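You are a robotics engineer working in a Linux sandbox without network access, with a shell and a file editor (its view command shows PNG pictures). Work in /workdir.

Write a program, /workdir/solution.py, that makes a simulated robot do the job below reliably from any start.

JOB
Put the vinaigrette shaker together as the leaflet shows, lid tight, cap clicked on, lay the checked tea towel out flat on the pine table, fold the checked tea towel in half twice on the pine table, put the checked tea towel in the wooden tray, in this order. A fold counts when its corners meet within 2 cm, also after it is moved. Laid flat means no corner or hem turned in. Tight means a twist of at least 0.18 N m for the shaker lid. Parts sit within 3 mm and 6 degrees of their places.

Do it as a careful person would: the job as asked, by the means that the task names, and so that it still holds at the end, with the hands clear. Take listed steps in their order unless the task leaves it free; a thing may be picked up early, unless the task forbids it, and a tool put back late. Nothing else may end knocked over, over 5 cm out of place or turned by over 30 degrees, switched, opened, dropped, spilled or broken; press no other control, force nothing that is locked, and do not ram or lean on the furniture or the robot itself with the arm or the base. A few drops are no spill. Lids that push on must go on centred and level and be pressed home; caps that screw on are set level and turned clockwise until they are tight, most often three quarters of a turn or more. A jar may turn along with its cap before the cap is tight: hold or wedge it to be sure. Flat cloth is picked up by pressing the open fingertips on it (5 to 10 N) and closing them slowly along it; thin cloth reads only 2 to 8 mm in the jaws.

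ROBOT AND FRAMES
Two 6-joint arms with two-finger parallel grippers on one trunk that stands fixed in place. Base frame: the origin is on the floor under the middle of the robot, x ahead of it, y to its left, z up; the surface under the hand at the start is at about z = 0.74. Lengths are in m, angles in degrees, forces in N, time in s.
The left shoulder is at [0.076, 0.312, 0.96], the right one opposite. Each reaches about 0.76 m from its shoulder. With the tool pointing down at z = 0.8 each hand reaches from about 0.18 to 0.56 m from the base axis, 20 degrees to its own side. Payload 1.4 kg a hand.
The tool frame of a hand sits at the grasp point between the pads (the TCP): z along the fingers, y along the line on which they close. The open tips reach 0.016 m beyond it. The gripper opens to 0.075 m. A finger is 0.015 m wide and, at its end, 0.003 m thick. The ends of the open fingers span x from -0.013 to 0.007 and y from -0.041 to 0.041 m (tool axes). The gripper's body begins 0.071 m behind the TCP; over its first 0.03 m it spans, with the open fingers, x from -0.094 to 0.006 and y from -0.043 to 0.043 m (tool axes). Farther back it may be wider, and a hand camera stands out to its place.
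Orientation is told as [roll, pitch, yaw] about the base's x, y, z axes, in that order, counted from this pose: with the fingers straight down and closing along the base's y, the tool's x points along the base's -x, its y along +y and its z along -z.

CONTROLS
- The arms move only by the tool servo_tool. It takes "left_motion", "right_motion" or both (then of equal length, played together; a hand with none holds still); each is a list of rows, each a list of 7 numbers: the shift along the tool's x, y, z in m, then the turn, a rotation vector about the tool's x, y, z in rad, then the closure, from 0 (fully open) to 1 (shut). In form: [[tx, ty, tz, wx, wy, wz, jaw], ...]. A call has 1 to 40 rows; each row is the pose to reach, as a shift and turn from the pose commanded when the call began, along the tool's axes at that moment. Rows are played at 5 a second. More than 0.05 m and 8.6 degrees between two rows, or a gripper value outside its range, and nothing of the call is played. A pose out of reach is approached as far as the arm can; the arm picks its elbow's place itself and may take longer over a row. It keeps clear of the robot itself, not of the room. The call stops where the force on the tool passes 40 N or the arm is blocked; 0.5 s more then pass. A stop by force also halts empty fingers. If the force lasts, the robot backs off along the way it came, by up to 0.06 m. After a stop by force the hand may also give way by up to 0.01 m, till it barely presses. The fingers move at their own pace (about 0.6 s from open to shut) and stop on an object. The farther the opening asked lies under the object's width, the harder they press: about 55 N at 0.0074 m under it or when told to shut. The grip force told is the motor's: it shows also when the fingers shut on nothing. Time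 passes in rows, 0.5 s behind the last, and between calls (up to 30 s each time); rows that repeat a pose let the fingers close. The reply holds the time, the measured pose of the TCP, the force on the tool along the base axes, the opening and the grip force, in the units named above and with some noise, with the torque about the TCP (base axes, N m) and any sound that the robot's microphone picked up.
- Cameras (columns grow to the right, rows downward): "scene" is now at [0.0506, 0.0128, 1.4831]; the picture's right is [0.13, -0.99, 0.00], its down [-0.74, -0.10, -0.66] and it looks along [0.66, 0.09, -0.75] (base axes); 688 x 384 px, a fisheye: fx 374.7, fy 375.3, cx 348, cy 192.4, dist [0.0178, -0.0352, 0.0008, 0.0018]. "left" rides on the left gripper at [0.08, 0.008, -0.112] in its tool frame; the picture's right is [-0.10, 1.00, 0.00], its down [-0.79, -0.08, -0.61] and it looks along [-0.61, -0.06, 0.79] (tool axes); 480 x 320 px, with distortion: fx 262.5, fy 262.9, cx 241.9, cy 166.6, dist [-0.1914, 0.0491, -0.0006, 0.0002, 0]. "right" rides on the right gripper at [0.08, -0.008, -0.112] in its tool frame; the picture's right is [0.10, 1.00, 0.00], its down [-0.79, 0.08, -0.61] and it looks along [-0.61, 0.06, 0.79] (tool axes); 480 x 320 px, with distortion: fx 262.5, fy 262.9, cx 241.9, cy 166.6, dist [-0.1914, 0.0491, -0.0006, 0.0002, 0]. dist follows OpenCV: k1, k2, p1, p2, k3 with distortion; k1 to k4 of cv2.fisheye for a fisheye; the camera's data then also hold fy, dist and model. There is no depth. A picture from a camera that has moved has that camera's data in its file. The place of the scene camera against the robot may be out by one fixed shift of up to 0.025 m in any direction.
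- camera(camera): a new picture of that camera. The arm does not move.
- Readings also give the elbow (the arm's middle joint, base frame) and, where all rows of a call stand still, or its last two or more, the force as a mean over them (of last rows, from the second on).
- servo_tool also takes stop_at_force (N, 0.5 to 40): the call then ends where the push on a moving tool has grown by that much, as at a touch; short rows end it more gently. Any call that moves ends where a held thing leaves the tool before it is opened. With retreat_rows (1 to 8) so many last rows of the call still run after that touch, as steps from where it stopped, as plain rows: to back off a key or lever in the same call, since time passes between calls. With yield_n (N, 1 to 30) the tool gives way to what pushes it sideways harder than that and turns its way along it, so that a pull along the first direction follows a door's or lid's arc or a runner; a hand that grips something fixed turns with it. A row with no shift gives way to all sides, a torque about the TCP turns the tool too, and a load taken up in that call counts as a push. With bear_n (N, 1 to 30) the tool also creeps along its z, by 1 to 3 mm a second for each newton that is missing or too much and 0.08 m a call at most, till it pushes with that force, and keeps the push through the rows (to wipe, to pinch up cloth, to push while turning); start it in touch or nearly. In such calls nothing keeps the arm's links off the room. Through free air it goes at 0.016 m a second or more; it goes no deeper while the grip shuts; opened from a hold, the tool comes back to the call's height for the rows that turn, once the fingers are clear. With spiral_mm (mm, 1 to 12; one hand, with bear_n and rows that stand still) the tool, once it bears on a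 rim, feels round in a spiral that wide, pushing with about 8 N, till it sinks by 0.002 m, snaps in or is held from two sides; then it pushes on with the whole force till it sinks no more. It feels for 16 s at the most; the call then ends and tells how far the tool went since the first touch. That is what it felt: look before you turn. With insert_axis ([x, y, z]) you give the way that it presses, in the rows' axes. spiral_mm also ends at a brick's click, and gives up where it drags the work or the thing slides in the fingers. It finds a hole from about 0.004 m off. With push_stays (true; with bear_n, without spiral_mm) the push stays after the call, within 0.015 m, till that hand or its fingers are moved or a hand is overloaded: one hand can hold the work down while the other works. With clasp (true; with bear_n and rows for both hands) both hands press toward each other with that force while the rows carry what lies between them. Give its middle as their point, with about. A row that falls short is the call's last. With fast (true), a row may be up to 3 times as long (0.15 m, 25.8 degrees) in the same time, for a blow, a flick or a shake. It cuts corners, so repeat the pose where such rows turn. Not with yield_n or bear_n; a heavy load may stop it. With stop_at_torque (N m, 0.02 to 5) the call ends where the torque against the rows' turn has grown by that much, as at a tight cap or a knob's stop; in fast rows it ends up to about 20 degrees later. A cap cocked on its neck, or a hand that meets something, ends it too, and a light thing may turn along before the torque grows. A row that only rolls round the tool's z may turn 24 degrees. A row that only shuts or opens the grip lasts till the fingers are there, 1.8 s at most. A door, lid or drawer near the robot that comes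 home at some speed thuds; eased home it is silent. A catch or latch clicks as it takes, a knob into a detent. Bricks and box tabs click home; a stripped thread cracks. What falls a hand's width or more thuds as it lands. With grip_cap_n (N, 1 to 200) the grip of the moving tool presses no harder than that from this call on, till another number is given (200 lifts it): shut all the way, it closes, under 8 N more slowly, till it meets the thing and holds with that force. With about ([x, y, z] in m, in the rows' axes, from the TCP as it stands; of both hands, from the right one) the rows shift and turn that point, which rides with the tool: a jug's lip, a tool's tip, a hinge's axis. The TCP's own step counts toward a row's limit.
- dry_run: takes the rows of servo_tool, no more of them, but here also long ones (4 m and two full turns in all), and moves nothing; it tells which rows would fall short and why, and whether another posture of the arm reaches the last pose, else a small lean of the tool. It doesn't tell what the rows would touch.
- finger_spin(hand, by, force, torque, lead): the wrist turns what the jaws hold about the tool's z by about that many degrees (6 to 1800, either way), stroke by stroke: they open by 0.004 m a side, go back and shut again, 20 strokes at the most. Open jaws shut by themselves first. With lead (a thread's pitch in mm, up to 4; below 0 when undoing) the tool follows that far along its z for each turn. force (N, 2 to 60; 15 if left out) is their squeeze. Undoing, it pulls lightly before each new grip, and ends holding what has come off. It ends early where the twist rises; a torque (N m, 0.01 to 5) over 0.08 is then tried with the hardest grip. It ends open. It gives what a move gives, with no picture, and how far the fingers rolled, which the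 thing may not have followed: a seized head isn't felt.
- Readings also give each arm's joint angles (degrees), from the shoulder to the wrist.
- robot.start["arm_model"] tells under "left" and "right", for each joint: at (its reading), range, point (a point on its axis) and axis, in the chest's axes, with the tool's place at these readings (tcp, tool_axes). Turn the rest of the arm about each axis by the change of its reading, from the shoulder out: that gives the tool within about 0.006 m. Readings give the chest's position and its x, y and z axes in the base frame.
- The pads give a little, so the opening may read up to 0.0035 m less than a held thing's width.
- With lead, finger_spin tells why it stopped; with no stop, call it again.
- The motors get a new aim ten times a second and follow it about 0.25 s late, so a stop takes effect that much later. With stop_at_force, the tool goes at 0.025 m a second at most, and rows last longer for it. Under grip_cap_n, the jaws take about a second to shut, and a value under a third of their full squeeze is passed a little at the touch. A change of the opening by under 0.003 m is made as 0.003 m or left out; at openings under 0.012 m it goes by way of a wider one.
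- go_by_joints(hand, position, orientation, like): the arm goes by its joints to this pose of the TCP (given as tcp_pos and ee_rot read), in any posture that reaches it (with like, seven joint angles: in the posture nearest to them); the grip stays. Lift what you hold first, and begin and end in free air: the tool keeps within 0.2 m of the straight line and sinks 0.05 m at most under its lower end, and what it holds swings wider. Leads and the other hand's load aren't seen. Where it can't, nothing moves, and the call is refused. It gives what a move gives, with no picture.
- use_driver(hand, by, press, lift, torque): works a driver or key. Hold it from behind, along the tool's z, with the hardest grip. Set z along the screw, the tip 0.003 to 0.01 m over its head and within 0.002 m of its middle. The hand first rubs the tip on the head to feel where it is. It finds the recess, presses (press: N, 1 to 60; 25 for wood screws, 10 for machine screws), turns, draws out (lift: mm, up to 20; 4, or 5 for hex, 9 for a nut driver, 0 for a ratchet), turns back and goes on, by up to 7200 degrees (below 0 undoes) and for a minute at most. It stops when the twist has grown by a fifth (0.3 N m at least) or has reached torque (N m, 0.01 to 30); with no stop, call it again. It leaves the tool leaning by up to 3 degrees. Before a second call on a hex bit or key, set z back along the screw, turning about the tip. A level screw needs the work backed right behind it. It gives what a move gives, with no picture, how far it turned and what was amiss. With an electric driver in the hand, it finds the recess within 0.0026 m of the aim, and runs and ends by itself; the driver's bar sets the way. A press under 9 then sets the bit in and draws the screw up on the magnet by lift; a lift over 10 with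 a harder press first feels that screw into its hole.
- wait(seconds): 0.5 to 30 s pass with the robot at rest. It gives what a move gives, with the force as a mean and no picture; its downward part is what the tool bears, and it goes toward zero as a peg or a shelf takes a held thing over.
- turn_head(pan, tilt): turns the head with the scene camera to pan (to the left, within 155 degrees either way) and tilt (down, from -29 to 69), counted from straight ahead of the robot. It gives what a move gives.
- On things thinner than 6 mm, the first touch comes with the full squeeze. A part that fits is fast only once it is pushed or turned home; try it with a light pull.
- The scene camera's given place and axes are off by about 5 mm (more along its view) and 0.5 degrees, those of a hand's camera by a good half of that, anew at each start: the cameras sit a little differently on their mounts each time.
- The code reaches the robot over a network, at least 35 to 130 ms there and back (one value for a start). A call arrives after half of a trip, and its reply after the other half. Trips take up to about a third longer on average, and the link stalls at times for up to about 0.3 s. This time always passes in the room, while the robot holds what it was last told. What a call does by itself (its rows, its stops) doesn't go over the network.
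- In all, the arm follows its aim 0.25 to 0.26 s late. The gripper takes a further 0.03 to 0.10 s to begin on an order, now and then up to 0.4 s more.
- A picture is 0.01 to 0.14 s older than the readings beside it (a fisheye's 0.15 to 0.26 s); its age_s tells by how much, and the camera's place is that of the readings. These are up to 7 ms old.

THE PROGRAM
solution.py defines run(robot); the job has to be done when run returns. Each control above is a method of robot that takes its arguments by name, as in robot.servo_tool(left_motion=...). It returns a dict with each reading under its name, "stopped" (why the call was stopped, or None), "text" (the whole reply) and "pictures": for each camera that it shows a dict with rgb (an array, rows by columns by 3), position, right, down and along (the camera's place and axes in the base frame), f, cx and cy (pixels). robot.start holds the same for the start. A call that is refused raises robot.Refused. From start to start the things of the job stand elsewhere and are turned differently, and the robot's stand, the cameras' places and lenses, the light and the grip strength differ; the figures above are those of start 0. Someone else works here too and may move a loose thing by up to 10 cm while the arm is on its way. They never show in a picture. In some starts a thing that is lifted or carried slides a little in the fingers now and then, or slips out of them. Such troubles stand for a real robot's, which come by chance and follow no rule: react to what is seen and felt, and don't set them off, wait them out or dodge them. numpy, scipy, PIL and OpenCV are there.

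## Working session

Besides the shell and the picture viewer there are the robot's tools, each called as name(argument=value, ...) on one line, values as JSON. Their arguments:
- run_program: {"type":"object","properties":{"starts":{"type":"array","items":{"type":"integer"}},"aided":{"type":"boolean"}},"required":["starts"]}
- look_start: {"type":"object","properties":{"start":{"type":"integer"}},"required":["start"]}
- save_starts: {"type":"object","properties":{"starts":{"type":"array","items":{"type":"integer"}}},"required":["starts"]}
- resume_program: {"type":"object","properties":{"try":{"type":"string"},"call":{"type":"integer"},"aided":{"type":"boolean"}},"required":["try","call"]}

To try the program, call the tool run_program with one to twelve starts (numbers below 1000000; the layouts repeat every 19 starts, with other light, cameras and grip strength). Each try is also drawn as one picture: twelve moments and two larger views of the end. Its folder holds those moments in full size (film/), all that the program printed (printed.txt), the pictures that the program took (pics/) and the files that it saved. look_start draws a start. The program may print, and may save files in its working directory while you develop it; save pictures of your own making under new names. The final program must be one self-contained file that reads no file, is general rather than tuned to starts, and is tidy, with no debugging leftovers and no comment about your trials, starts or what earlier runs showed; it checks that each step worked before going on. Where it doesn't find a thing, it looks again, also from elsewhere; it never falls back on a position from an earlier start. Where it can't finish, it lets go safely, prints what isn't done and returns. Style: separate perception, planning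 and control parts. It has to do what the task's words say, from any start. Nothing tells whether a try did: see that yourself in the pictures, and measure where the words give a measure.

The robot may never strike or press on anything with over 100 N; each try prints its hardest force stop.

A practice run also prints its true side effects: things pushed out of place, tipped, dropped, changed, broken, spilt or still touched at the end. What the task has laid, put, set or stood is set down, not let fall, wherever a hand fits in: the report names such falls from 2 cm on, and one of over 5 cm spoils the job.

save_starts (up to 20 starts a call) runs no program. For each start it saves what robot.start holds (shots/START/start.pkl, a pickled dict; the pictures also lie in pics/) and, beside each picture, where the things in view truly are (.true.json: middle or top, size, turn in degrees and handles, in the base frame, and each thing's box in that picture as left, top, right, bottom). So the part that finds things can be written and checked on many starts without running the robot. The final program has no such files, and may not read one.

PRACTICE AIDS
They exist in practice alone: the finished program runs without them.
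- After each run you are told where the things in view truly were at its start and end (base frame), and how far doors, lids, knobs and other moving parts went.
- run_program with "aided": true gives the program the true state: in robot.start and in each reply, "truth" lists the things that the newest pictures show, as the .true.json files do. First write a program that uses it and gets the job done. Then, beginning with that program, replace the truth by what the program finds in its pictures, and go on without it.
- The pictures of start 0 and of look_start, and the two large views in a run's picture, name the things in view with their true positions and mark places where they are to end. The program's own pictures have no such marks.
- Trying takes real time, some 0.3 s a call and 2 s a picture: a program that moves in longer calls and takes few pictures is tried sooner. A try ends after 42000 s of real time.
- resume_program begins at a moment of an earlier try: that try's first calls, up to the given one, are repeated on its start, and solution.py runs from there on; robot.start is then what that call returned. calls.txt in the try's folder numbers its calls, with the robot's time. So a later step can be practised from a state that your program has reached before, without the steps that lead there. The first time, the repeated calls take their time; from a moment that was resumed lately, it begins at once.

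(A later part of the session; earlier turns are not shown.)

```bash
cd /workdir/dev; cat src/40_control.py src/50_job.py
```

```text
# ======================================================================================
# Control
# ======================================================================================

class Arm:
    """One arm: its calibration, its last reading, and the aim that its servo holds."""

    def __init__(self, name, start):
        self.name = name
        self.side = 1 if name == "left" else -1
        self.chain = Chain(self.side)
        self.errors = np.zeros(9)
        self.read(start)
        self.rated_mount = self.chain.forward(self.q).inverse().then(camera_pose(start["pictures"][name]))
        self.mount = self.rated_mount
        self.aim, self.goal = self.q.copy(), self.q.copy()
        self.course = np.zeros(6)
        self.trim = np.zeros((2, 6))
        self.unsure = np.ones(6, bool)
        self.gap = self.opening
        self.load = np.zeros(3)

    def read(self, reply):
        axes = Rotation.from_euler("xyz", reply[self.name + "_ee_rot"], degrees=True).as_matrix()
        self.q = self.chain.inverse(Pose(vec(reply[self.name + "_tcp_pos"]), axes @ FINGERS_DOWN))
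        self.force = vec(reply.get(self.name + "_mean force", reply[self.name + "_force"]))
        self.torque = vec(reply[self.name + "_torque"])
        self.opening = reply[self.name + "_opening"]

    @property
    def pose(self):
        return self.chain.true_pose(self.q, self.errors)

    @property
    def target(self):
        """The pose that the arm was last sent to."""
        return self.chain.true_pose(self.goal, self.errors)

    def joints_for(self, pose):
        return self.chain.reading_for(pose, self.errors)

    def margin(self, pose):
        return self.chain.margin(self.joints_for(pose))

    def outward(self, point):
        """The bearing of a point from this arm's base."""
        return bearing(point - self.chain.base)

    def lead(self, q, course):
        """What the aim has to be ahead by for joints that move the way of `course`."""
        trim = np.where(course > 0, self.trim[0], self.trim[1])
        return course * self.chain.play(q) + abs(course) * trim

    def learn(self, run_in):
        """After a move through free air, takes in how far the joints really trailed."""
        moved = (run_in * self.course > 0.5) & (abs(self.course) > 0.99)
        miss = np.where(moved, self.aim - self.q - self.lead(self.q, self.course), 0)
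        astray = self.unsure | (abs(miss) > 1)
        self.aim = self.aim - np.where(astray, miss, 0)
        for row, way in enumerate((self.course > 0, self.course < 0)):
            self.trim[row] = np.clip(self.trim[row] + np.where(way & ~astray, 0.7 * miss, 0), -1, 1)
        self.unsure &= ~moved

    def lose_aim(self):
        """The robot has set a new aim by itself: it is guessed from the force on the tool."""
        self.aim = self.q + self.chain.deflection(self.q, -self.force * (norm(self.force) > 4))
        self.goal = self.q.copy()
        self.course, self.load = np.zeros(6), np.zeros(3)
        self.unsure[:] = True


@dataclass
class Step:
    """One row for one arm: joint angles, the opening, and the force that the tool pushes with."""
    q: np.ndarray
    gap: float
    push: np.ndarray


class Rig:
    """Moves the arms to true poses and takes pictures with true camera poses."""

    ROW_SHIFT, ROW_TURN = 0.048, 8.3

    def __init__(self, robot):
        self.robot = robot
        self.left, self.right = self.arms = Arm("left", robot.start), Arm("right", robot.start)
        self.scene_error = np.zeros(6)
        self.sounds = []
        RIG[0] = self  #DBG

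    def other(self, arm):
        return self.left if arm is self.right else self.right

    def call(self, name, **arguments):
        reply = getattr(self.robot, name)(**arguments)
        for arm in self.arms:
            arm.read(reply)
        self.sounds += [line for line in reply["text"].splitlines() if line.startswith("heard")]
        return reply

    def look(self, arm=None):
        """A picture by this arm's camera, or by the scene camera."""
        name = arm.name if arm else "scene"
        picture = self.robot.camera(camera=name)["pictures"][name]
        if arm is None:
            return View(picture, corrected(camera_pose(picture), self.scene_error))
        arm.q = arm.chain.inverse(camera_pose(picture).then(arm.rated_mount.inverse()))
        return View(picture, arm.pose.then(arm.mount), arm.q, arm.pose)

    def play(self, tracks, hold=2, free=True, **options):
        """Plays tracks of equal length, {arm: [Step]}. Tells whether a stop asked for in `options` came."""
        rows = {arm: self._rows(arm, steps + steps[-1:] * hold) for arm, steps in tracks.items()}
        rows = self._refined(rows)
        count = len(next(iter(rows.values()))) - 1
        for first in range(0, count, 40):
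            batch = {arm: track[first:first + 41] for arm, track in rows.items()}
            motions = {arm.name + "_motion": self._relative(arm, track) for arm, track in batch.items()}
            for arm, track in batch.items():
                arm.aim, arm.course, step = track[-1]
                arm.goal, arm.gap, arm.load = step.q, step.gap, step.push
            if self._servo(list(batch), motions, options):
                return True
            for arm, track in batch.items():
                if "bear_n" in options:
                    arm.lose_aim()
                elif free and hold and first + 40 >= count and not arm.load.any() and norm(arm.force) < 4:
                    arm.learn(arm.goal - track[max(len(track) - hold - 5, 0)][2].q)
        return False

    def _servo(self, arms, motions, options):
        reply = self.call("servo_tool", **motions, **options)
        stopped = reply["stopped"]
        if stopped or "out of reach" in reply["text"]:
            for arm in arms:
                arm.lose_aim()
        if max(map(float, re.findall(r"short by ([\d.]+) m", reply["text"])), default=0) > 0.012:
            raise Trouble("the arm fell short of its way")
        if stopped and "left the tool" in stopped:
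            raise Dropped(stopped)
        if stopped and not {"stop_at_force", "stop_at_torque"} & set(options):
            raise Trouble(f"the arm was stopped: {stopped}")
        return bool(stopped)

    @staticmethod
    def _rows(arm, steps):
        """The aims that make the soft, sticky joints pass through the steps."""
        rows, course, last = [(arm.aim, arm.course, Step(arm.goal, arm.gap, arm.load))], arm.course, arm.goal
        for step in steps:
            course = np.clip(course + (step.q - last) / 0.06, -1, 1)
            last = step.q
            aim = step.q + arm.lead(step.q, course) + arm.chain.deflection(step.q, step.push)
            rows.append((np.clip(aim, Chain.LOW + 0.5, Chain.HIGH - 0.5), course, step))
        return rows

    def _refined(self, rows):
        """Splits rows that are longer than the servo takes."""
        parts = 1
        for arm, track in rows.items():
            poses = [arm.chain.forward(row[0]) for row in track]
            sizes = [max(norm(b.p - a.p) / self.ROW_SHIFT, norm(rotvec_of(a.R.T @ b.R)) / self.ROW_TURN)
                     for a, b in zip(poses, poses[1:])]
            parts = np.maximum(parts, np.ceil(sizes)).astype(int)
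        return {arm: track[:1] + [(a[0] + (b[0] - a[0]) * k / n, b[1], b[2])
                                  for a, b, n in zip(track, track[1:], parts) for k in range(1, n + 1)]
                for arm, track in rows.items()}

    def _relative(self, arm, track):
        origin = arm.chain.forward(track[0][0]).inverse()
        rows = []
        for aim, _, step in track[1:]:
            pose = origin.then(arm.chain.forward(aim))
            closure = min(max(1 - step.gap / WIDEST, 0), 1)
            rows.append(vec(pose.p, np.radians(rotvec_of(pose.R)), closure).tolist())
        return rows

    def follow(self, routes, pace=0.03, gap=None, push=None, least=1, **options):
        """Takes the arms together along {arm: [Pose]}, by their joints from pose to pose."""
        knots = {}
        for arm, poses in routes.items():
            joints = [arm.joints_for(pose) for pose in poses]
            if min(arm.chain.margin(q) for q in joints) < 0:
                raise Trouble(f"a pose is out of the {arm.name} arm's reach")
            knots[arm] = np.array([arm.goal] + joints)
        lengths = np.max([[self._length(arm, a, b, pace) for a, b in zip(q, q[1:])]
                          for arm, q in knots.items()], axis=0)
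        marks = np.r_[0, np.cumsum(lengths + 1e-6)]
        count = max(least, math.ceil(marks[-1]) + (marks[-1] > 2))
        shares = np.arange(1, count + 1) / count
        places = marks[-1] * (shares - 0.06 * np.sin(2 * np.pi * shares))
        tracks = {}
        for arm, q in knots.items():
            joints = np.array([np.interp(places, marks, column) for column in q.T]).T
            end_gap = arm.gap if gap is None else gap
            end_push = np.zeros(3) if push is None else push[arm]
            tracks[arm] = [Step(row, arm.gap + (end_gap - arm.gap) * share, arm.load + (end_push - arm.load) * share)
                           for row, share in zip(joints, shares)]
        return self.play(tracks, **options)

    @staticmethod
    def _length(arm, a, b, pace):
        """The number of rows that the way between two postures takes."""
        poses = [arm.chain.forward(a + (b - a) * share) for share in (0, 0.5, 1)]
        return sum(max(norm(v.p - u.p) / pace, norm(rotvec_of(u.R.T @ v.R)) / 5.8) for u, v in zip(poses, poses[1:]))

    def straight(self, goals, **options):
        """Takes the tools together in straight lines to {arm: Pose}."""
        count = max(math.ceil(max(norm(pose.p - arm.target.p) / 0.02, norm(rotvec_of(arm.target.R.T @ pose.R)) / 8))
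                    for arm, pose in goals.items()) or 1
        return self.follow({arm: [arm.target.toward(pose, k / count) for k in range(1, count + 1)]
                            for arm, pose in goals.items()}, **options)

    def settle(self, goals, within=0.001, tries=6, way=-UP):
        """Works off what friction has left between the tools and {arm: Pose}, across `way`.

        Tiny moves stick and slip, so the joints back off and ease in again, from the side that
        suits a further move along `way`.
        """
        for attempt in range(tries + 1):
            tracks = {}
            for arm, pose in goals.items():
                wanted, error = arm.joints_for(pose), pose.p - arm.pose.p
                if norm(error - 0.7 * way * (error @ way)) > within * (1 + attempt / 8) or abs(wanted - arm.q).max() > 1:
                    run_in = wanted - arm.joints_for(pose.shifted(-0.008 * way))
                    run_in = np.where(run_in < -0.1, -1, 1) * np.clip(abs(run_in), 0.8, 2)
                    tracks[arm] = [Step(wanted - run_in * share, arm.gap, np.zeros(3))
                                   for share in (1.0, 1.1, 1.1, 1.1, 1.03, 0.55, 0.22, 0.07, 0)]
            trace("settle", [round(1000 * norm((pose.p - arm.pose.p)[:2]), 1) for arm, pose in goals.items()], level=2)  #DBG
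            if not tracks or attempt == tries:
                break
            self.play(tracks)

    def grip(self, arms, gap, rows=1, hold=2, **options):
        """Sets the opening while the arms keep their aims."""
        motions = {}
        for arm in arms:
            gaps = np.linspace(arm.gap, gap, rows + 1)[1:].tolist() + [gap] * hold
            motions[arm.name + "_motion"] = [[0.0] * 6 + [min(max(1 - g / WIDEST, 0), 1)] for g in gaps]
            arm.gap = gap
        self._servo(arms, motions, options)

    def relax(self, *arms):
        """Stops pushing, where the tools are."""
        self.follow({arm: [arm.pose] for arm in arms}, least=3, free=False)

    def travel(self, arm, pose, height=OVERHEAD, **options):
        """Goes up, over everything at this height, and down to a pose; short ways stay as low as their ends."""
        if norm((pose.p - arm.target.p)[:2]) < 0.02:
            height = max(pose.p[2], arm.target.p[2])
        if arm.target.p[2] < height - 0.02:
            top = overhead(arm, arm.target, height)
            self.straight({arm: top}, hold=0)
        self.follow({arm: [overhead(arm, pose, height), pose]}, **options)


# ======================================================================================
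# The job
# ======================================================================================

def park(rig, *arms):
    rig.follow({arm: [parking(arm)] for arm in arms or rig.arms}, pace=0.04, gap=WIDEST)


def calibrate(rig):
    """Calibrates arms and cameras. Returns the table's layout and the views of the board."""
    park(rig)
    rig.call("turn_head", pan=0, tilt=58)
    overview = rig.look()
    board, tray = find_board(overview), find_tray(overview)
    if board is None or tray is None:
        raise Trouble("the board or the tray is not to be seen")
    fit = Calibration(rig.arms, board, tray)
    fit.add(None, overview, fit.BOARD, fit.TRAY)
    tours = {rig.right: [(pose, fit.TRAY) for pose in tray_viewpoints(rig.right, tray)], rig.left: []}
    for arm, tour in tours.items():
        for pose, slab in tour + [(pose, fit.BOARD) for pose in board_viewpoints(arm, board)]:
            rig.follow({arm: [pose]}, hold=3)
            fit.add(arm, rig.look(arm), slab)
        park(rig, arm)
    fit.solve((40, 25, 12, 6), [fit.BOARD])
    fit.solve((16, 10, 6, 3, 3), [fit.BOARD, fit.TRAY])
    trace("calibrated", fit.x.round(1), [fit.support(arm) for arm in (None, *rig.arms)])  #DBG
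    keep("fit", rig.arms, board, tray)  #DBG
    rig.scene_error = fit.scene_error(fit.x)
    for arm in rig.arms:
        arm.errors, arm.mount = fit.errors(arm, fit.x), fit.mount(arm, fit.x)
    for shot in fit.shots:
        shot.view.pose = fit.camera(shot.arm, shot.view, fit.x)
    layout = Layout(overview, fit.slab(fit.BOARD, fit.x), fit.slab(fit.TRAY, fit.x))
    return layout, [shot.view for shot in fit.shots if fit.BOARD in shot.cues]
```

```bash
cd /workdir/dev; cat src/60_towel.py; echo ------; cat xi.py; echo -----; cat mk.sh; cat build.py
```

```text
INSET, PINCH_GAP = 0.018, 0.05


def fingertips(arm):
    return arm.pose.to_base(TIPS)


class ClothHandler:
    """Pinches, moves and lets go of cloth."""

    def __init__(self, rig, layout, parts):
        self.rig, self.layout = rig, layout
        self.room = Room(layout, parts, heap=False)
        self.grips, self.sag = {}, {arm: 0.0 for arm in rig.arms}

    def survey(self):
        return Cloth(self.rig.look(), self.layout)

    def plan(self, arm, point, yaws, gap=PINCH_GAP):
        pose = plan_pinch(self.rig.arms, arm, point, yaws, self.room, gap)
        if pose is None:
            raise Trouble(f"the {arm.name} hand cannot get at the towel")
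        return pose

    def pose_at(self, arm, corner, facing, inset=INSET):
        return self.plan(arm, corner.tip + corner.inward * inset, astride(corner, facing))

    def close_look(self, arm, corner, facing):
        """The cloth about a corner, seen from just over it."""
        pose = self.pose_at(arm, corner, facing)
        self.rig.travel(arm, overhead(arm, pose, pose.p[2] + 0.06), hold=3, gap=WIDEST, grip_cap_n=200)
        return Cloth(self.rig.look(arm), self.layout, patch(corner.tip))

    def find_corner(self, arm, corner, facing):
        seen = self.close_look(arm, corner, facing).corner_near(corner, 0.045)
        trace("corner", arm.name, corner.tip, seen and ((seen.tip - corner.tip) * 1000, seen.angle, angle_between(seen.inward, corner.inward)), towel_truth(seen or corner))  #DBG
        if seen is None:
            raise Trouble("a corner of the towel is not where it was")
        return seen

    def pinch_corner(self, arm, corner, facing, inset=INSET):
        pose = self.pose_at(arm, corner, facing, inset)
        if norm((pose.p - arm.target.p)[:2]) > 0.06:
            self.rig.travel(arm, overhead(arm, pose, pose.p[2] + 0.06), hold=0, gap=PINCH_GAP, grip_cap_n=200)
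        self.pinch(arm, pose, bearing(corner.inward))

    def press_on(self, arm, pose, gap, force, within=0.0025):
        """Sets the open fingertips down at a pose. Returns that pose at the height where they came to rest."""
        rig, push = self.rig, 0.0
        rig.straight({arm: pose.raised(0.02)}, pace=0.015, gap=gap)
        rig.settle({arm: pose.raised(0.02)}, within=within)
        rig.straight({arm: pose.raised(0.004)}, pace=0.006, free=False)
        for _ in range(6):
            if arm.force[2] > force:
                break
            push += np.clip(force + 1.5 - arm.force[2], 0, 4)
            rig.follow({arm: [pose.raised(0.004)]}, least=2, push={arm: -UP * push})
        trace("pressed", (arm.pose.p - pose.p) * 1000, arm.force[2], push)  #DBG
        self.sag[arm] = arm.pose.p[2] - pose.p[2]
        return pose.raised(self.sag[arm])

    def pinch(self, arm, pose, inward, gap=PINCH_GAP, within=0.0025):
        """Gathers the cloth between the fingertips. Its turning is counted from the bearing `inward`."""
        pose = self.press_on(arm, pose, gap, 5, within)
        for _ in range(2):
            with contextlib.suppress(Dropped):
                self.rig.grip([arm], 0, rows=8, hold=3)
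                break
        self.rig.straight({arm: pose.raised(0.015)}, pace=0.01)
        trace("pinched", arm.opening, round(yaw_of(arm.pose)), towel_held(arm))  #DBG
        self.grips[arm] = wrap(yaw_of(pose) - inward)
        self.check_grips()

    def check_grips(self):
        for arm in list(self.grips):
            if arm.opening < 0.0004:
                del self.grips[arm]
                raise Dropped(f"the {arm.name} hand has no hold on the towel")

    def carry(self, ways, pace=0.025, lean=0, **options):
        """Takes the fingertips together along {arm: [(point, inward)]}, leaning as they must.

        `inward` is the bearing at which the cloth is to leave the fingers; None keeps it.
        """
        tracks = {}
        counts = np.max([np.ceil(norm(np.diff([arm.target.to_base(TIPS)] + [point for point, _ in way], axis=0)) / 0.04)
                         for arm, way in ways.items()], axis=0).astype(int)
        for arm, way in ways.items():
            here, yaw, tracks[arm] = arm.target.to_base(TIPS), yaw_of(arm.target), []
            for (point, inward), count in zip(way, np.maximum(counts, 1)):
                out = arm.outward(point)
                turn = 0 if inward is None else wrap(inward + self.grips[arm] - out) - wrap(yaw - out)
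                tracks[arm] += [(here + (point - here) * share, yaw + turn * share) for share in np.arange(1, count + 1) / count]
                here, yaw = point, yaw + turn
        self.rig.follow(plan_carry(self.rig.arms, tracks, lean), pace=pace, **options)
        self.check_grips()

    def release(self, *arms, gap=0.04):
        for arm in arms:
            self.grips.pop(arm, None)
        self.rig.grip(arms, gap, rows=5, hold=3)
        self.rig.straight({arm: overhead(arm, arm.target, arm.target.p[2] + 0.05) for arm in arms}, pace=0.012, hold=0)

    def withdraw(self, *arms):
        arms = arms or self.rig.arms
        self.rig.straight({arm: overhead(arm, arm.target.shifted(vec(0, 0.05 * arm.side, 0))) for arm in arms}, hold=0)
        park(self.rig, *arms)

    def low(self, point):
        """The place just over whatever lies about a point."""
        heights = ndimage.maximum_filter(self.layout.heights * ~self.layout.leaflet, 19)
        return at_height(point, TABLE + 0.012 + self.layout.at(point[None], heights)[0])


class TowelJob(ClothHandler):
    """Opens the towel out, folds it and puts it away."""

    def __init__(self, rig, layout, parts):
        super().__init__(rig, layout, parts)
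        self.spread = plan_spread(layout)

    def abreast(self, stations, span, inward=90, **options):
        """Takes both hands, `span` apart, through (along, z) stations over the towel's place."""
        self.carry({arm: [(self.spread.at(along, arm.side * span / 2, z), self.spread.yaw - arm.side * inward)
                          for along, z in stations] for arm in self.rig.arms}, **options)

    def stretch(self, station, span, widest, inward=90):
        """Moves the hands apart till the cloth holds them back. Returns its length between them."""
        self.abreast([station], span, inward)
        while span < widest:
            span += 0.014
            self.abreast([station], span, inward, free=False)
            apart = norm(fingertips(self.rig.left) - fingertips(self.rig.right))
            asked = norm(self.rig.left.target.to_base(TIPS) - self.rig.right.target.to_base(TIPS))
            trace("stretch", asked, apart, self.rig.right.force[1] - self.rig.left.force[1])  #DBG
            if asked - apart > 0.008:
                break
        trace("stretched", apart, towel_truth(self.rig.look() and None))  #DBG
        return apart

    def take_ends(self):
        """Hangs the towel from one hand and trails its lowest corner over the table for the other."""
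        left, right = self.rig.arms
        far, aside = heading(0), heading(90)
        self.pinch_corner(right, replace(self.survey().tip_toward(far), inward=-far), True, inset=0.025)
        start, y = right.target.p, min(self.spread.centre[1] + 0.17, 0.07)
        self.carry({right: [(vec(start[0] - 0.04, start[1], 0.9), None), (vec(0.42, y - 0.04, 1.1), 200),
                            (vec(0.4, y, 1.38), 210)]}, hold=6)
        self.carry({right: [(vec(0.4, y - 0.1, 1.31), 180), (vec(0.4, y - 0.3, 1.17), 140),
                            (vec(0.4, y - 0.52, 1.0), 110)]})
        tip = self.survey().tip_toward(aside)
        tip = self.close_look(left, tip, False).tip_toward(aside, tip.tip, 0.05) or tip
        trace("trailed", tip, towel_truth(tip))  #DBG
        self.pinch_corner(left, tip, False, inset=0.022)

    def lay_doubled(self, shortest):
        """Lays the towel, held at the ends of a diagonal, so that the other two corners point at the robot.

        Returns the view of it, and those corners by the hand that each is nearer to.
        """
        self.carry({arm: [(at_height(arm.target.p, max(arm.target.p[2], 0.9)), None)] for arm in self.rig.arms}, hold=0)
        self.abreast([(-0.04, 1.09)], shortest - 0.04, hold=0)
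        span = self.stretch((-0.1, 1.09), shortest, 0.63) - 0.012
        self.abreast([(-0.14, 1.05), (-0.02, 0.95), (0.14, 0.82)], span)
        cloth = self.survey()
        flaps = {arm: cloth.corner_near(Corner(self.spread.at(-0.1, arm.side * 0.085), heading(self.spread.yaw)), 0.1)
                 for arm in self.rig.arms}
        trace("flaps", [c and (c.tip, round(c.angle), len(cloth.weave_at(c, 0.005).points), towel_truth(c)) for c in flaps.values()], towel_truth())  #DBG
        if None in flaps.values() or flaps[self.rig.left] is flaps[self.rig.right]:
            raise Trouble("the towel's corners do not show")
        top = max(flaps, key=lambda arm: len(cloth.weave_at(flaps[arm], 0.005).points))
        return flaps, top

    def put_down(self, *arms):
        self.carry({arm: [(self.low(arm.target.to_base(TIPS)), None)] for arm in arms}, pace=0.015)
        self.release(*arms)

    def take_flaps(self, flaps, top):
        """Lets go of the doubled towel and takes it by its two flaps, the upper one first."""
        self.put_down(*self.rig.arms)
        self.withdraw(self.rig.other(top))
        self.pinch_corner(top, self.find_corner(top, flaps[top], False), False)
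        self.carry({top: [(top.target.p + vec(0.04, 0.14 * top.side, 0.05), -30 * top.side)]})
        under = self.rig.other(top)
        self.pinch_corner(under, self.find_corner(under, flaps[under], False), False)

    def take_hem(self, flaps, top):
        """Changes one hand over to the upper flap, so that a long hem runs between the hands."""
        self.put_down(top)
        self.pinch_corner(top, self.find_corner(top, flaps[top], False), False)
        self.carry({top: [(top.target.p + vec(0.03, 0, 0.12), None)]}, hold=0)

    def lay_from_hem(self):
        """Hangs the towel by the hem that is held and draws it out over the table, toward the robot."""
        span = self.stretch((0.07, 1.13), 0.41, 0.53, 45) - 0.004
        self.spread = plan_spread(self.layout, (0.72 * span, span + 0.01))
        far, near, drop = room_beyond(self.layout, self.spread), 0.012 - self.spread.size[0] / 2, self.spread.size[0]
        way = laying(drop)
        self.abreast([(far, way[0][1])], span, 45, hold=5)
        self.abreast([(max(far - ahead, near), z) for ahead, z in way[1:]] + [(near, TABLE + 0.012)], span, 45)
        self.release(*self.rig.arms)
        self.withdraw()
------
def C(): return np.array(TRUTH['checked tea towel']['own_corners'])
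def mm(v): return (np.asarray(v)*1000).round(0).astype(int).tolist()
def resume(robot):
    rig,(layout,parts,spread)=restore(robot,BLOB); job=TowelJob(rig,layout,parts.values()); job.parts=parts; job.spread=spread; return job
def gaps():
    c=C(); return 'c1-c0',mm(c[1]-c[0]),'c2-c3',mm(c[2]-c[3]),'c3-c0',mm(c[3]-c[0]),'max',round(1000*norm(c[:,None]-c).max()),'open',TRUTH['checked tea towel']['lies_open'],'top',TRUTH['checked tea towel']['top_z']
def aim(job,a,sheet,point,yaws,gap):
    rig=job.rig; pose=job.plan(a,point,yaws,gap)
    rig.travel(a,leant_into_reach(a,pose.backed(0.06)),hold=3,gap=WIDEST,grip_cap_n=200)
    seen=sheet.seen_again(point,Cloth(rig.look(a),job.layout,patch(point)))
    trace('shift',None if seen is None else mm(seen-point),round(yaw_of(pose)),round(angle_between(pose.R[:,2],-UP)),level=0)
    return pose if seen is None else pose.shifted(seen-point)
def along(line,turns=(0,10,-10),sides=(0,180)): return [(abs(t)/10,line+s+t) for t in turns for s in sides]
def pair(job,stations,span,**o):
    job.carry({a:[(vec(c[:2],z+job.sag[a])+heading(line)*a.side*span/2,line) for c,z,line in stations] for a in job.rig.arms},**o)
def lay(job,centre,way,length,span,line,floor=TABLE,drag=0.04,pace=0.018,end=0.008):
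    u=heading(way); free=centre-u*length/2
    pair(job,[(free-u*(0.02+drag),floor+length+0.015,line)],span,hold=6,pace=pace); job.rig.look(); trace('hang',*gaps(),level=0)
    st=[(-0.01,1.0),(0.1,0.92),(0.27,0.8),(0.54,0.63),(0.82,0.38),(0.97,0.17)]
    pair(job,[(free+u*(a*length-drag*(1-a/2)),floor+h*length,line) for a,h in st]+[(free+u*(length-0.008),floor+end,line)],span,pace=pace); job.rig.look(); trace('laid',*gaps(),level=0)
def away(job,name):
    L,R=job.rig.arms; job.release(L,R,gap=0.025); job.withdraw(); job.survey(); trace(name,*gaps(),level=0); checkpoint(name,job.rig,(job.layout,job.parts,job.spread))
def fold1(job,bias=0.0,gap=0.04,line2=165):
    rig=job.rig; L,R=rig.arms; S=Sheet(job.survey(),0); trace('sheet',mm(S.size),level=0); h=S.size[0]/2
    pts={L:S.at(-h+0.016,bias),R:S.at(h-0.016,bias)}; line=bearing(pts[L]-pts[R]); span=norm(pts[L]-pts[R]); mid=(pts[L]+pts[R])/2; length=0.485*S.size[1]
    job.pinch(L,aim(job,L,S,pts[L],along(line,sides=(180,)),gap),line,gap,0.0012)
    job.carry({L:[(L.target.to_base(TIPS)+vec(0.01,0,0.01),None)]},lean=45,hold=0)
    job.pinch(R,aim(job,R,S,pts[R],along(line),gap),line,gap,0.0012); trace('open',L.opening,R.opening,mm(list(job.sag.values())),level=0)
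    pair(job,[(mid,TABLE+0.12,line),(mid,TABLE+length+0.015,line2)],span,hold=0,pace=0.018)
    lay(job,vec(0.40,job.spread.centre[1]+0.02,0),line2-90,length,span,line2); away(job,'fold1')
def fold2(job,mode,bias=0.0,gap=0.04):
    rig=job.rig; L,R=rig.arms; S=Sheet(job.survey(),-15); trace('sheet',mm(S.size),level=0); h=S.size[1]/2
    pts={L:S.at(bias,h-0.014),R:S.at(bias,-h+0.012)}; line=bearing(pts[L]-pts[R]); span=norm(pts[L]-pts[R]); mid=(pts[L]+pts[R])/2; length=0.485*S.size[0]
    if mode=='bare':
        pose=aim(job,R,S,pts[R],along(line),gap); p=job.press_on(R,pose.shifted(heading(line)*0.004),gap,2.5); push=R.load
        rig.follow({R:[R.target.shifted(heading(line)*0.025)]},pace=0.005,push={R:push}); trace('slid',R.force,level=0)
        rig.straight({R:p.shifted(heading(line)*0.025).raised(0.02)},pace=0.01); rig.straight({R:pose.raised(0.03)},pace=0.01); rig.look(R); trace(*gaps(),level=0)
        job.pinch(R,pose.shifted(-heading(line)*0.003),line,gap,0.0012)
    else:
        job.pinch(R,aim(job,R,S,pts[R]+heading(line)*0.004,along(line+90),0.055),line,0.055,0.0012)
    job.pinch(L,aim(job,L,S,pts[L],along(line),gap),line,gap,0.0012); trace('open',L.opening,R.opening,mm(list(job.sag.values())),level=0)
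    span=min(span,norm(fingertips(L)-fingertips(R)))
    pair(job,[(mid,TABLE+0.1,line),(mid,TABLE+length+0.015,line)],span,hold=0,pace=0.018)
    lay(job,vec(0.37,-0.04,0),180,length,span,90); away(job,'fold2')
-----
#!/bin/bash
# mk.sh LIB RUN CHECKPOINT 'body'
cd /workdir/dev; cat $1 > /tmp/x.py; printf 'def body(robot):\n    job=resume(robot); rig=job.rig; L,R=rig.arms\n    %s\n' "$4" >> /tmp/x.py; python3 build.py /tmp/x.py $2 $3
"""build.py final | build.py EXPERIMENT.py [try checkpoint]"""
import sys, glob, pickle, zlib, base64
def source(debug):
    s = ''.join(open(f).read() for f in sorted(glob.glob('/workdir/dev/src/*.py')))
    if debug: return s + open('/workdir/dev/dbg.py').read()
    return ''.join(l for l in s.splitlines(True) if '#DBG' not in l)
if __name__ == '__main__':
    if sys.argv[1] == 'final': s = source(False)
    else:
        s = source(True)
        if len(sys.argv) > 2:
            st = pickle.load(open(f'/workdir/runs/{sys.argv[2]}/log.pkl', 'rb'))['states'][sys.argv[3]]
            s += f'\nBLOB = {base64.b64encode(zlib.compress(pickle.dumps(st)))!r}\n'; print('resume', sys.argv[2], 'call', st[0])
        s += '\n' + open(sys.argv[1]).read() + '\ndef run(robot): debug_run(robot, body)\n'
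    compile(s, 'solution.py', 'exec'); open('/workdir/solution.py', 'w').write(s)
```

```bash
cd /workdir/dev; cat src/20_view.py src/23_layout.py; cat dbg.py
```

```text
# ======================================================================================
# Perception
# ======================================================================================

def camera_pose(picture):
    """The camera's pose as the robot reports it."""
    u, _, v = np.linalg.svd(np.array([picture["right"], picture["down"], picture["along"]], float).T)
    return Pose(vec(picture["position"]), u @ v)


def corrected(pose, error):
    """A camera's pose after a shift (mm) and a turn about its own axes (degrees)."""
    return Pose(pose.p + error[:3] / 1000, pose.R @ rotation(error[3:]))


class View:
    """A picture with its camera. One from a hand also knows that hand's joints and pose."""

    def __init__(self, picture, pose, q=None, hand=None):
        self.rgb = np.asarray(picture["rgb"])
        self.pose, self.rated_pose, self.q, self.hand = pose, camera_pose(picture), q, hand
        self.focal = vec(picture["f"], picture["fy"])
        self.centre = vec(picture["cx"], picture["cy"])
        self.dist = vec(picture["dist"])
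        self.fisheye = picture["model"] == "fisheye"
        trace_view(self)  #DBG

    def smooth(self, sigma=0.7):
        return cv2.GaussianBlur(self.rgb.astype(np.float32), (0, 0), sigma)

    def project(self, points, pose=None):
        """The pixels of points; those far outside the field of view land off the picture."""
        x, y, z = np.moveaxis((pose or self.pose).to_local(np.asarray(points, float)), -1, 0)
        k, off_axis = self.dist, np.hypot(x, y)
        if self.fisheye:
            angle = np.arctan2(off_axis, z)
            a2 = angle * angle
            scale = angle * (1 + a2 * (k[0] + a2 * (k[1] + a2 * (k[2] + a2 * k[3])))) / np.maximum(off_axis, 1e-9)
            return np.stack([x * scale, y * scale], -1) * self.focal + self.centre
        depth = np.maximum(z, off_axis / 2 + 1e-6)
        x, y = x / depth, y / depth
        r2 = x * x + y * y
        scale = 1 + r2 * (k[0] + r2 * (k[1] + r2 * k[4]))
        return np.stack([x * scale + 2 * k[2] * x * y + k[3] * (r2 + 2 * x * x),
                         y * scale + 2 * k[3] * x * y + k[2] * (r2 + 2 * y * y)], -1) * self.focal + self.centre

    def rays(self, pixels):
        pixels = np.ascontiguousarray(pixels, float)
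        matrix = np.array([[self.focal[0], 0, self.centre[0]], [0, self.focal[1], self.centre[1]], [0, 0, 1]])
        flat = pixels.reshape(-1, 1, 2)
        if self.fisheye:
            plane = cv2.fisheye.undistortPoints(flat, matrix, self.dist)
        else:
            plane = cv2.undistortPointsIter(flat, matrix, self.dist, None, None, (3, 30, 1e-8))
        rays = unit(np.c_[plane.reshape(-1, 2), np.ones(len(flat))]) @ self.pose.R.T
        return rays.reshape(pixels.shape[:-1] + (3,))

    def on_level(self, pixels, z):
        rays = self.rays(pixels)
        return self.pose.p + rays * ((z - self.pose.p[2]) / np.minimum(rays[..., 2], -0.02))[..., None]

    def shows(self, pixels, border=2):
        height, width = self.rgb.shape[:2]
        return ((pixels >= border) & (pixels <= (width - 1 - border, height - 1 - border))).all(-1)

    def from_above(self, image, grid, z=TABLE):
        """An image of this view, resampled onto a level grid; zero where it shows nothing."""
        pixels = self.project(grid.points(z)).astype(np.float32)
        return cv2.remap(image, pixels[..., 0], pixels[..., 1], cv2.INTER_LINEAR)


@dataclass
class Grid:
    """A map of a part of the table: rows run along x, columns along y."""
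    x: tuple
    y: tuple
    cell: float

    @property
    def shape(self):
        return tuple(round((high - low) / self.cell) for low, high in (self.x, self.y))

    def points(self, z):
        xs, ys = (low + np.arange(count) * self.cell for (low, _), count in zip((self.x, self.y), self.shape))
        return np.stack(np.broadcast_arrays(xs[:, None], ys[None, :], z), -1)

    def place(self, cells):
        return np.asarray(cells) * self.cell + (self.x[0], self.y[0])

    def cells(self, places):
        return (np.asarray(places)[..., :2] - (self.x[0], self.y[0])) / self.cell


WORKTOP = Grid((0.16, 0.80), (-0.76, 0.66), 0.004)


def sample(image, pixels):
    return ndimage.map_coordinates(image, [pixels[..., 1], pixels[..., 0]], order=1, mode="nearest")


def disc(radius):
    return cv2.getStructuringElement(cv2.MORPH_ELLIPSE, (2 * radius + 1, 2 * radius + 1))


def grown(mask, radius):
    """A mask grown by so many pixels, or shrunk if the radius is negative."""
    operation = cv2.dilate if radius > 0 else cv2.erode
    return operation(mask.astype(np.uint8), disc(abs(radius))) > 0


class Colours:
    """Colour cues of a view, taken against the pine so that light and colour cast drop out."""

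    def __init__(self, view):
        self.image = view.smooth()
        logs = np.log(self.image + 3)
        blue, green = logs[..., 2] - logs[..., 0], logs[..., 1] - logs[..., 0]
        top = self.image.max(2)
        pine = (blue < -0.55) & (green > 0.55 * blue) & (green < -0.05) & (top > 40)
        pine &= top > 0.75 * np.median(top[pine]) if pine.any() else pine
        if pine.sum() < 200:
            self.pine, pine_blue, pine_green = np.percentile(top, 70), -0.95, -0.33
        else:
            self.pine, pine_blue, pine_green = (np.median(cue[pine]) for cue in (top, blue, green))
        self.brightness = top / self.pine
        self.blue, self.green = blue - pine_blue, green - pine_green
        self.dark = self.brightness < 0.3
        self.pale = np.clip(self.blue / 0.8, 0, 1)
        self.dim = (math.log(self.pine) + pine_green - logs[..., 1]) / 0.5
        self.red = 0.33 * self.blue - self.green
        self.cloth = (self.blue - self.green) / 0.42


def steepest_fall(image, pixels, normals, reach):
    """Where along each normal an image falls most steeply: the offsets and the falls."""
    offsets = np.arange(-reach - 2, reach + 2.01, 0.5)
    profiles = sample(image, pixels[:, None] + normals[:, None] * offsets[:, None])
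    falls = profiles[:, :-6] - profiles[:, 6:]
    middles = offsets[3:-3]
    best = np.argmax(falls * (1 - 0.3 * (middles / (reach + 1)) ** 2), axis=1)
    near = np.clip(best[:, None] + np.arange(-1, 7), 0, len(offsets) - 2)
    weights = np.take_along_axis(np.maximum(-np.diff(profiles), 0), near, 1) ** 2 + 1e-12
    return (weights * (offsets[near] + 0.25)).sum(1) / weights.sum(1), falls[np.arange(len(best)), best]


def robust_fit(misses, priors, x, spread, scale, weight=1.0):
    """One linearised least-squares step in which misses well over `scale` count for little."""
    def linearised(function):
        value = function(x)
        return value, np.array([(function(x + step) - value) / 0.01 for step in np.diag(0.01 * spread)]).T

    (miss, slope), (prior, prior_slope) = linearised(misses), linearised(priors)
    step = np.zeros(len(x))
    for _ in range(12):
        weights = (weight / scale) ** 2 / (1 + ((miss + slope @ step) / scale) ** 2)
        step = -np.linalg.solve(slope.T * weights @ slope + prior_slope.T @ prior_slope,
                                slope.T * weights @ miss + prior_slope.T @ prior)
    return x + step * spread


@dataclass
class Slab:
    """A rectangular thing on the table; yaw is the bearing of its length."""
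    centre: np.ndarray
    yaw: float
    size: tuple

    @property
    def axes(self):
        return np.array([heading(self.yaw)[:2], heading(self.yaw + 90)[:2]])

    def at(self, along, across, z=TABLE):
        """The point that lies so far from the centre, along the length and to the left of it."""
        return vec(self.centre + (along, across) @ self.axes, z)

    def corners(self):
        return self.centre + np.array([[-1, -1], [1, -1], [1, 1], [-1, 1]]) * self.size / 2 @ self.axes

    def distance(self, points):
        """The level distance of points from the outline, negative inside."""
        beyond = abs((np.asarray(points)[..., :2] - self.centre) @ self.axes.T) - np.divide(self.size, 2)
        return norm(np.maximum(beyond, 0)) + np.minimum(beyond.max(-1), 0)

    def outline(self, spacing, inset=0.0):
        """Points along the four sides, less an inset at the corners, with their outward normals."""
        corners, points, normals = self.corners(), [], []
        for a, b in zip(corners, np.roll(corners, -1, 0)):
            along = unit(b - a)
            steps = np.linspace(inset, norm(b - a) - inset, int(norm(b - a) / spacing + 0.01))
            points.append(a + steps[:, None] * along)
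            normals.append(np.tile((along[1], -along[0]), (len(steps), 1)))
        return np.vstack(points), np.vstack(normals)


def best_rectangle(inside, around, grid, size, yaws):
    """The rectangle that is best filled by one map and ringed by another, with its score."""
    span = int(norm(vec(size)) / 2 / grid.cell) + 6
    offsets = (np.indices((2 * span + 1,) * 2).transpose(1, 2, 0) - span) * grid.cell
    best = (-np.inf, None)
    for yaw in yaws:
        distance = Slab(np.zeros(2), yaw, size).distance(offsets)
        score = 0
        for image, zone in ((inside, (distance < 0) & (distance > -0.03)), (around, (distance > 0) & (distance < 0.016))):
            score = score + cv2.filter2D(image.astype(np.float32), -1, (zone / zone.sum()).astype(np.float32),
                                         borderType=cv2.BORDER_CONSTANT)
        cell = np.unravel_index(score.argmax(), score.shape)
        if score[cell] / 2 > best[0]:
            best = (score[cell] / 2, Slab(grid.place(cell), float(yaw), size))
    return best


BOARD_SIZE, BOARD_HEIGHT = (0.24, 0.17), 0.007
TRAY_SIZE, TRAY_HEIGHT, TRAY_FLOOR = (0.305, 0.235), 0.03, 0.005


def find_board(view):
    """The white prep board, roughly, or None."""
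    colours = Colours(view)
    lit = view.from_above((~colours.dark).astype(np.float32), WORKTOP, TABLE + 0.005)
    pale = view.from_above(colours.pale, WORKTOP, TABLE + 0.005)
    score, board = best_rectangle(lit * (pale > 0.6), lit * (pale < 0.4), WORKTOP, BOARD_SIZE, range(-90, 90, 3))
    return board if score > 0.7 else None


def find_tray(view):
    """The tray, which is darker and redder than the pine, roughly, or None."""
    colours = Colours(view)
    wood, redder, dark, dim = (view.from_above(image.astype(np.float32), WORKTOP, TABLE + TRAY_HEIGHT / 2) for image in (
        colours.cloth < 0.55, colours.red - 0.13 * np.minimum(colours.blue, 0) > 0.032, colours.dark, colours.dim))
    floor = grown(grown(wood * redder > 0.5, -2), 3)
    tray = wood * np.maximum(np.clip(dim - 0.4, 0, 1) * (0.5 + 0.5 * grown(floor, 4)), floor)
    hidden = grown(grown(dark > 0.5, -3), 4)
    score, tray = best_rectangle(np.where(hidden, 0.8, tray), np.where(hidden, 0.6, 1 - tray), WORKTOP, TRAY_SIZE,
                                 range(-90, 90, 2))
    trace("tray", score)  #DBG
    return tray if score > 0.62 else None


def fingertip_pixels(view, mount):
    """The pixels of the two open fingers' ends, seen dark against whatever lies behind them."""
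    brightness, found = view.smooth().max(2), []
    for u, v in view.project(FINGER_ENDS, mount).astype(int):
        window = cv2.resize(brightness[v - 28:v + 28, u - 28:u + 28], None, fx=4, fy=4)
        finger = window < (np.percentile(window, 3) + np.percentile(window[:56], 30)) / 2
        labels, count = ndimage.label(finger)
        if not count:
            return np.full((2, 2), np.nan)
        rows, columns = np.nonzero(labels == 1 + np.argmax(np.bincount(labels.ravel())[1:]))
        end = rows < rows.min() + 8
        found.append(vec(u - 28.5 + (columns[end].mean() + 0.5) / 4, v - 28.5 + rows.min() / 4))
    return np.array(found)


FINGER_ENDS = np.array([[0.007, -0.039, 0.016], [0.007, 0.039, 0.016]])


def largest_piece(mask, weight=None):
    labels, count = ndimage.label(mask)
    if not count:
        return mask
    return labels == 1 + np.argmax(ndimage.sum(mask if weight is None else weight, labels, range(1, count + 1)))


def convex_hull(mask):
    hull = np.zeros(mask.shape, np.uint8)
    if mask.any():
        cv2.fillConvexPoly(hull, cv2.convexHull(cv2.findNonZero(mask.astype(np.uint8))), 1)
    return hull > 0


def towel_mask(view, grid, white_ground, board=None, z=TABLE + 0.002):
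    """The cells that the towel covers.

    Over `white_ground` only its red tells it from the rest; over the cells of the `board`, its warmer white too.
    """
    colours, reach = Colours(view), round(0.016 / grid.cell)
    lit = view.from_above((colours.brightness > 0.2).astype(np.float32), grid, z) > 0.9
    cloth, red, blue = (view.from_above(cue, grid, z) for cue in (colours.cloth, colours.red, colours.blue))
    checks = lit & (cloth > 0.55) & (red > 0.075)
    body = grown(grown(checks, reach), -reach)
    body = largest_piece(grown(grown(body, -1), 1))
    if board is not None and (board & lit & ~grown(body, reach)).sum() > 50 and body.any():
        levels = np.median(blue[board & lit & ~grown(body, reach)]), np.percentile(blue[body], 90)
        white_ground = white_ground & ~(board & (blue < np.mean(levels)) & (levels[0] > levels[1] + 0.07))
    mask = body | lit & (cloth > 0.55) & (red > -0.06) & grown(body, 2 * reach) & ~white_ground
    return ndimage.binary_fill_holes(largest_piece(grown(grown(mask, -2), 2) | body, body))


class Layout:
    """What stays put on the table, as maps on the WORKTOP grid."""

    def __init__(self, view, board, tray):
        self.board, self.tray = board, tray
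        colours, points = Colours(view), WORKTOP.points(TABLE)
        cloth = view.from_above(colours.cloth, WORKTOP)
        lit = view.from_above(colours.brightness, WORKTOP) > 0.35
        pine = grown(grown(lit & (cloth < 0.45), -3), 3)
        rows = pine[(points[:, 0, 0] > 0.2) & (points[:, 0, 0] < 0.6)].mean(0) > 0.15
        self.table = convex_hull(np.tile(rows, (len(points), 1)))
        on_board = board.distance(points) < 0.008
        towel = towel_mask(view, WORKTOP, on_board | (points[..., 0] > 0.6))
        paper = grown(grown(lit & (cloth > 0.7) & self.table & (points[..., 0] > 0.56) & ~grown(towel, 1), -9), 9)
        self.leaflet = convex_hull(largest_piece(paper)) if paper.sum() > 300 else points[..., 0] > 0.62
        self.leaflet = convex_hull(self.leaflet | np.roll(self.leaflet, 2, 0) & (points[..., 0] > 0.6))
        self.heap = towel_mask(view, WORKTOP, np.ones(WORKTOP.shape, bool))
        self.bare = self.table & ~self.leaflet & (tray.distance(points) > 0)
        self.bare[[0, -1]] = self.bare[:, [0, -1]] = False
        self.heights = np.maximum.reduce([
            BOARD_HEIGHT * (board.distance(points) < 0),
            TRAY_HEIGHT * (abs(tray.distance(points) + 0.003) < 0.008),
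            np.minimum(3.2 * WORKTOP.cell * ndimage.distance_transform_edt(self.leaflet) + 0.03, 0.27) * self.leaflet])

    @staticmethod
    def at(points, image):
        """The values of a WORKTOP map under these points."""
        cells = np.moveaxis(WORKTOP.cells(points), -1, 0)
        return ndimage.map_coordinates(image.astype(np.float32), cells, order=0, mode="nearest")

    def towel(self, view, grid):
        points = grid.points(0)
        edge = self.board.distance(points)
        white = (edge < 0.005) | (self.at(points, grown(self.leaflet, 1) | ~self.table) > 0)
        return towel_mask(view, grid, white, edge < -0.004)

import pickle, time, zlib, base64, traceback
np.set_printoptions(precision=3, suppress=True, linewidth=200)
LOG = {'calls': [], 'views': [], 'lines': [], 'states': {}, 'data': []}
TRUTH = {}
CALL0 = [0]
def ncall(): return CALL0[0] + len(LOG['calls'])
def trace(*a, level=1):
    s = f'[{ncall()}] ' + ' '.join(f'{x:.4g}' if isinstance(x, (float, np.floating)) else str(x).replace('np.float64', '') for x in a)
    LOG['lines'].append(s)
    if level == 0: print(s)
    if level == 2 and a[0] != 'settle': LOG['lines'].pop()
def trace_view(v): v.call = ncall(); v.truth = dict(TRUTH); LOG['views'].append(v)
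def keep(name, *a): LOG['data'].append((ncall(), name, a))
KNOWN = {h + x for h in ('left', 'right') for x in ['_tcp_pos', '_ee_rot', '_force', '_torque', '_opening', '_grip_force', '_joint angles', '_elbow', '_mean force', " joints allow a turn about the tool's z of"]} | {'time', 'chest position', 'chest axes', 'head pan, tilt'}
class Spy:
    def __init__(s, robot):
        s.robot = robot; s.start = robot.start; s.Refused = robot.Refused; s.note(robot.start); s.t0 = time.time()
    def note(s, r):
        for t in r.get('truth') or []: TRUTH[t['name']] = t
    def __getattr__(s, name):
        def f(**a):
            r = getattr(s.robot, name)(**a); s.note(r)
            LOG['calls'].append((name, a, {k: v for k, v in r.items() if k != 'pictures'}))
            extra = [l for l in r['text'].split('\n') if l.split(':')[0] not in KNOWN and not l.startswith('stops so far')]
            if extra and name != 'camera': trace('   >', ' | '.join(extra)[:300])
            return r
        return f
def plain(o):
    if isinstance(o, Kind): return ("@kind", o.name)
    if isinstance(o, (Pose, View, Slab, Arm, Chain)) or hasattr(o, '__dataclass_fields__') or type(o).__name__ in ('Scene', 'World', 'Layout'):
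        return ('@', type(o).__name__, {k: plain(v) for k, v in o.__dict__.items()})
    if isinstance(o, dict): return {plain(k) if isinstance(k, Kind) else k: plain(v) for k, v in o.items()}
    if isinstance(o, list): return [plain(v) for v in o]
    if isinstance(o, tuple): return tuple(plain(v) for v in o)
    return o
def unplain(o):
    if isinstance(o, tuple) and len(o) == 2 and isinstance(o[0], str) and o[0] == "@kind": return KINDS[o[1]]
    if isinstance(o, tuple) and len(o) == 3 and isinstance(o[0], str) and o[0] == '@':
        x = object.__new__(globals()[o[1]]); x.__dict__.update({k: unplain(v) for k, v in o[2].items()}); return x
    if isinstance(o, dict): return {unplain(k): unplain(v) for k, v in o.items()}
    if isinstance(o, list): return [unplain(v) for v in o]
    if isinstance(o, tuple): return tuple(unplain(v) for v in o)
    return o
def checkpoint(name, rig, extra=None):
    LOG['states'][name] = (ncall(), pickle.dumps(plain((rig.arms, rig.scene_error, extra)))); trace('checkpoint', name)
def restore(robot, blob):
    n, s = pickle.loads(zlib.decompress(base64.b64decode(blob))); CALL0[0] = n
    rig = object.__new__(Rig); rig.robot = robot; rig.sounds = []
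    rig.arms, rig.scene_error, extra = unplain(pickle.loads(s)); rig.left, rig.right = rig.arms; RIG[0] = rig
    return rig, extra
def save_log(robot):
    open('trace.txt', 'w').write('\n'.join(LOG['lines']) + '\n')
    pickle.dump(plain(LOG), open('log.pkl', 'wb')); print('real', round(time.time() - robot.t0), 'calls', ncall())
def debug_run(robot, body):
    robot = Spy(robot)
    try: body(robot)
    except Exception: trace(traceback.format_exc()[-350:], level=0)
    finally: save_log(robot)
def load_log(name): return unplain(pickle.load(open(f'/workdir/runs/{name}/log.pkl', 'rb')))

TNAMES = {'shaker': 'shaker lid', 'bottle with the strainer': 'strainer insert', 'bottle': 'vinaigrette shaker', 'strainer': 'strainer insert', 'lid': 'shaker lid', 'cap': 'spout cap'}
def verdict(part):
    t = TRUTH.get(TNAMES[part.kind.name])
    return '' if not t else f"err {(((part.at(0.122) if part.kind is SHAKER else part.at(0.119) if part.kind is OPEN_SHAKER else part.middle) - t['centre']) * 1000).round(1)} t{part.tilt:.0f}/{t['tilt']}"
def truths(*names):
    return ' '.join(f"{n}{TRUTH[TNAMES[n]]['centre']}t{TRUTH[TNAMES[n]]['tilt']}y{TRUTH[TNAMES[n]]['yaw']:.0f}" for n in names or list(TNAMES)[2:] if TNAMES[n] in TRUTH)
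KINDS = {k.name: k for k in (BOTTLE, STRAINER, LID, CAP, SHAKER, OPEN_SHAKER)}
def towel_truth(corner=None):
    t = TRUTH.get('checked tea towel')
    if not t: return ''
    c = np.array(t['own_corners'])
    if corner is None: return f"open {t['lies_open']} top {t['top_z']} " + ' '.join(str(x) for x in c)
    k = norm((c - corner.tip)[:, :2]).argmin()
    return f'c{k} err {((corner.tip - c[k]) * 1000).round(0)}'
def towel_held(arm):
    RIG[0].look(arm); t = TRUTH.get('checked tea towel')
    if not t: return ''
    d = np.array(t['own_corners']) - arm.pose.to_base(TIPS); k = norm(d).argmin()
    return f'holds c{k} at {(d[k] * 1000).round(0)}'
RIG = [None]
```

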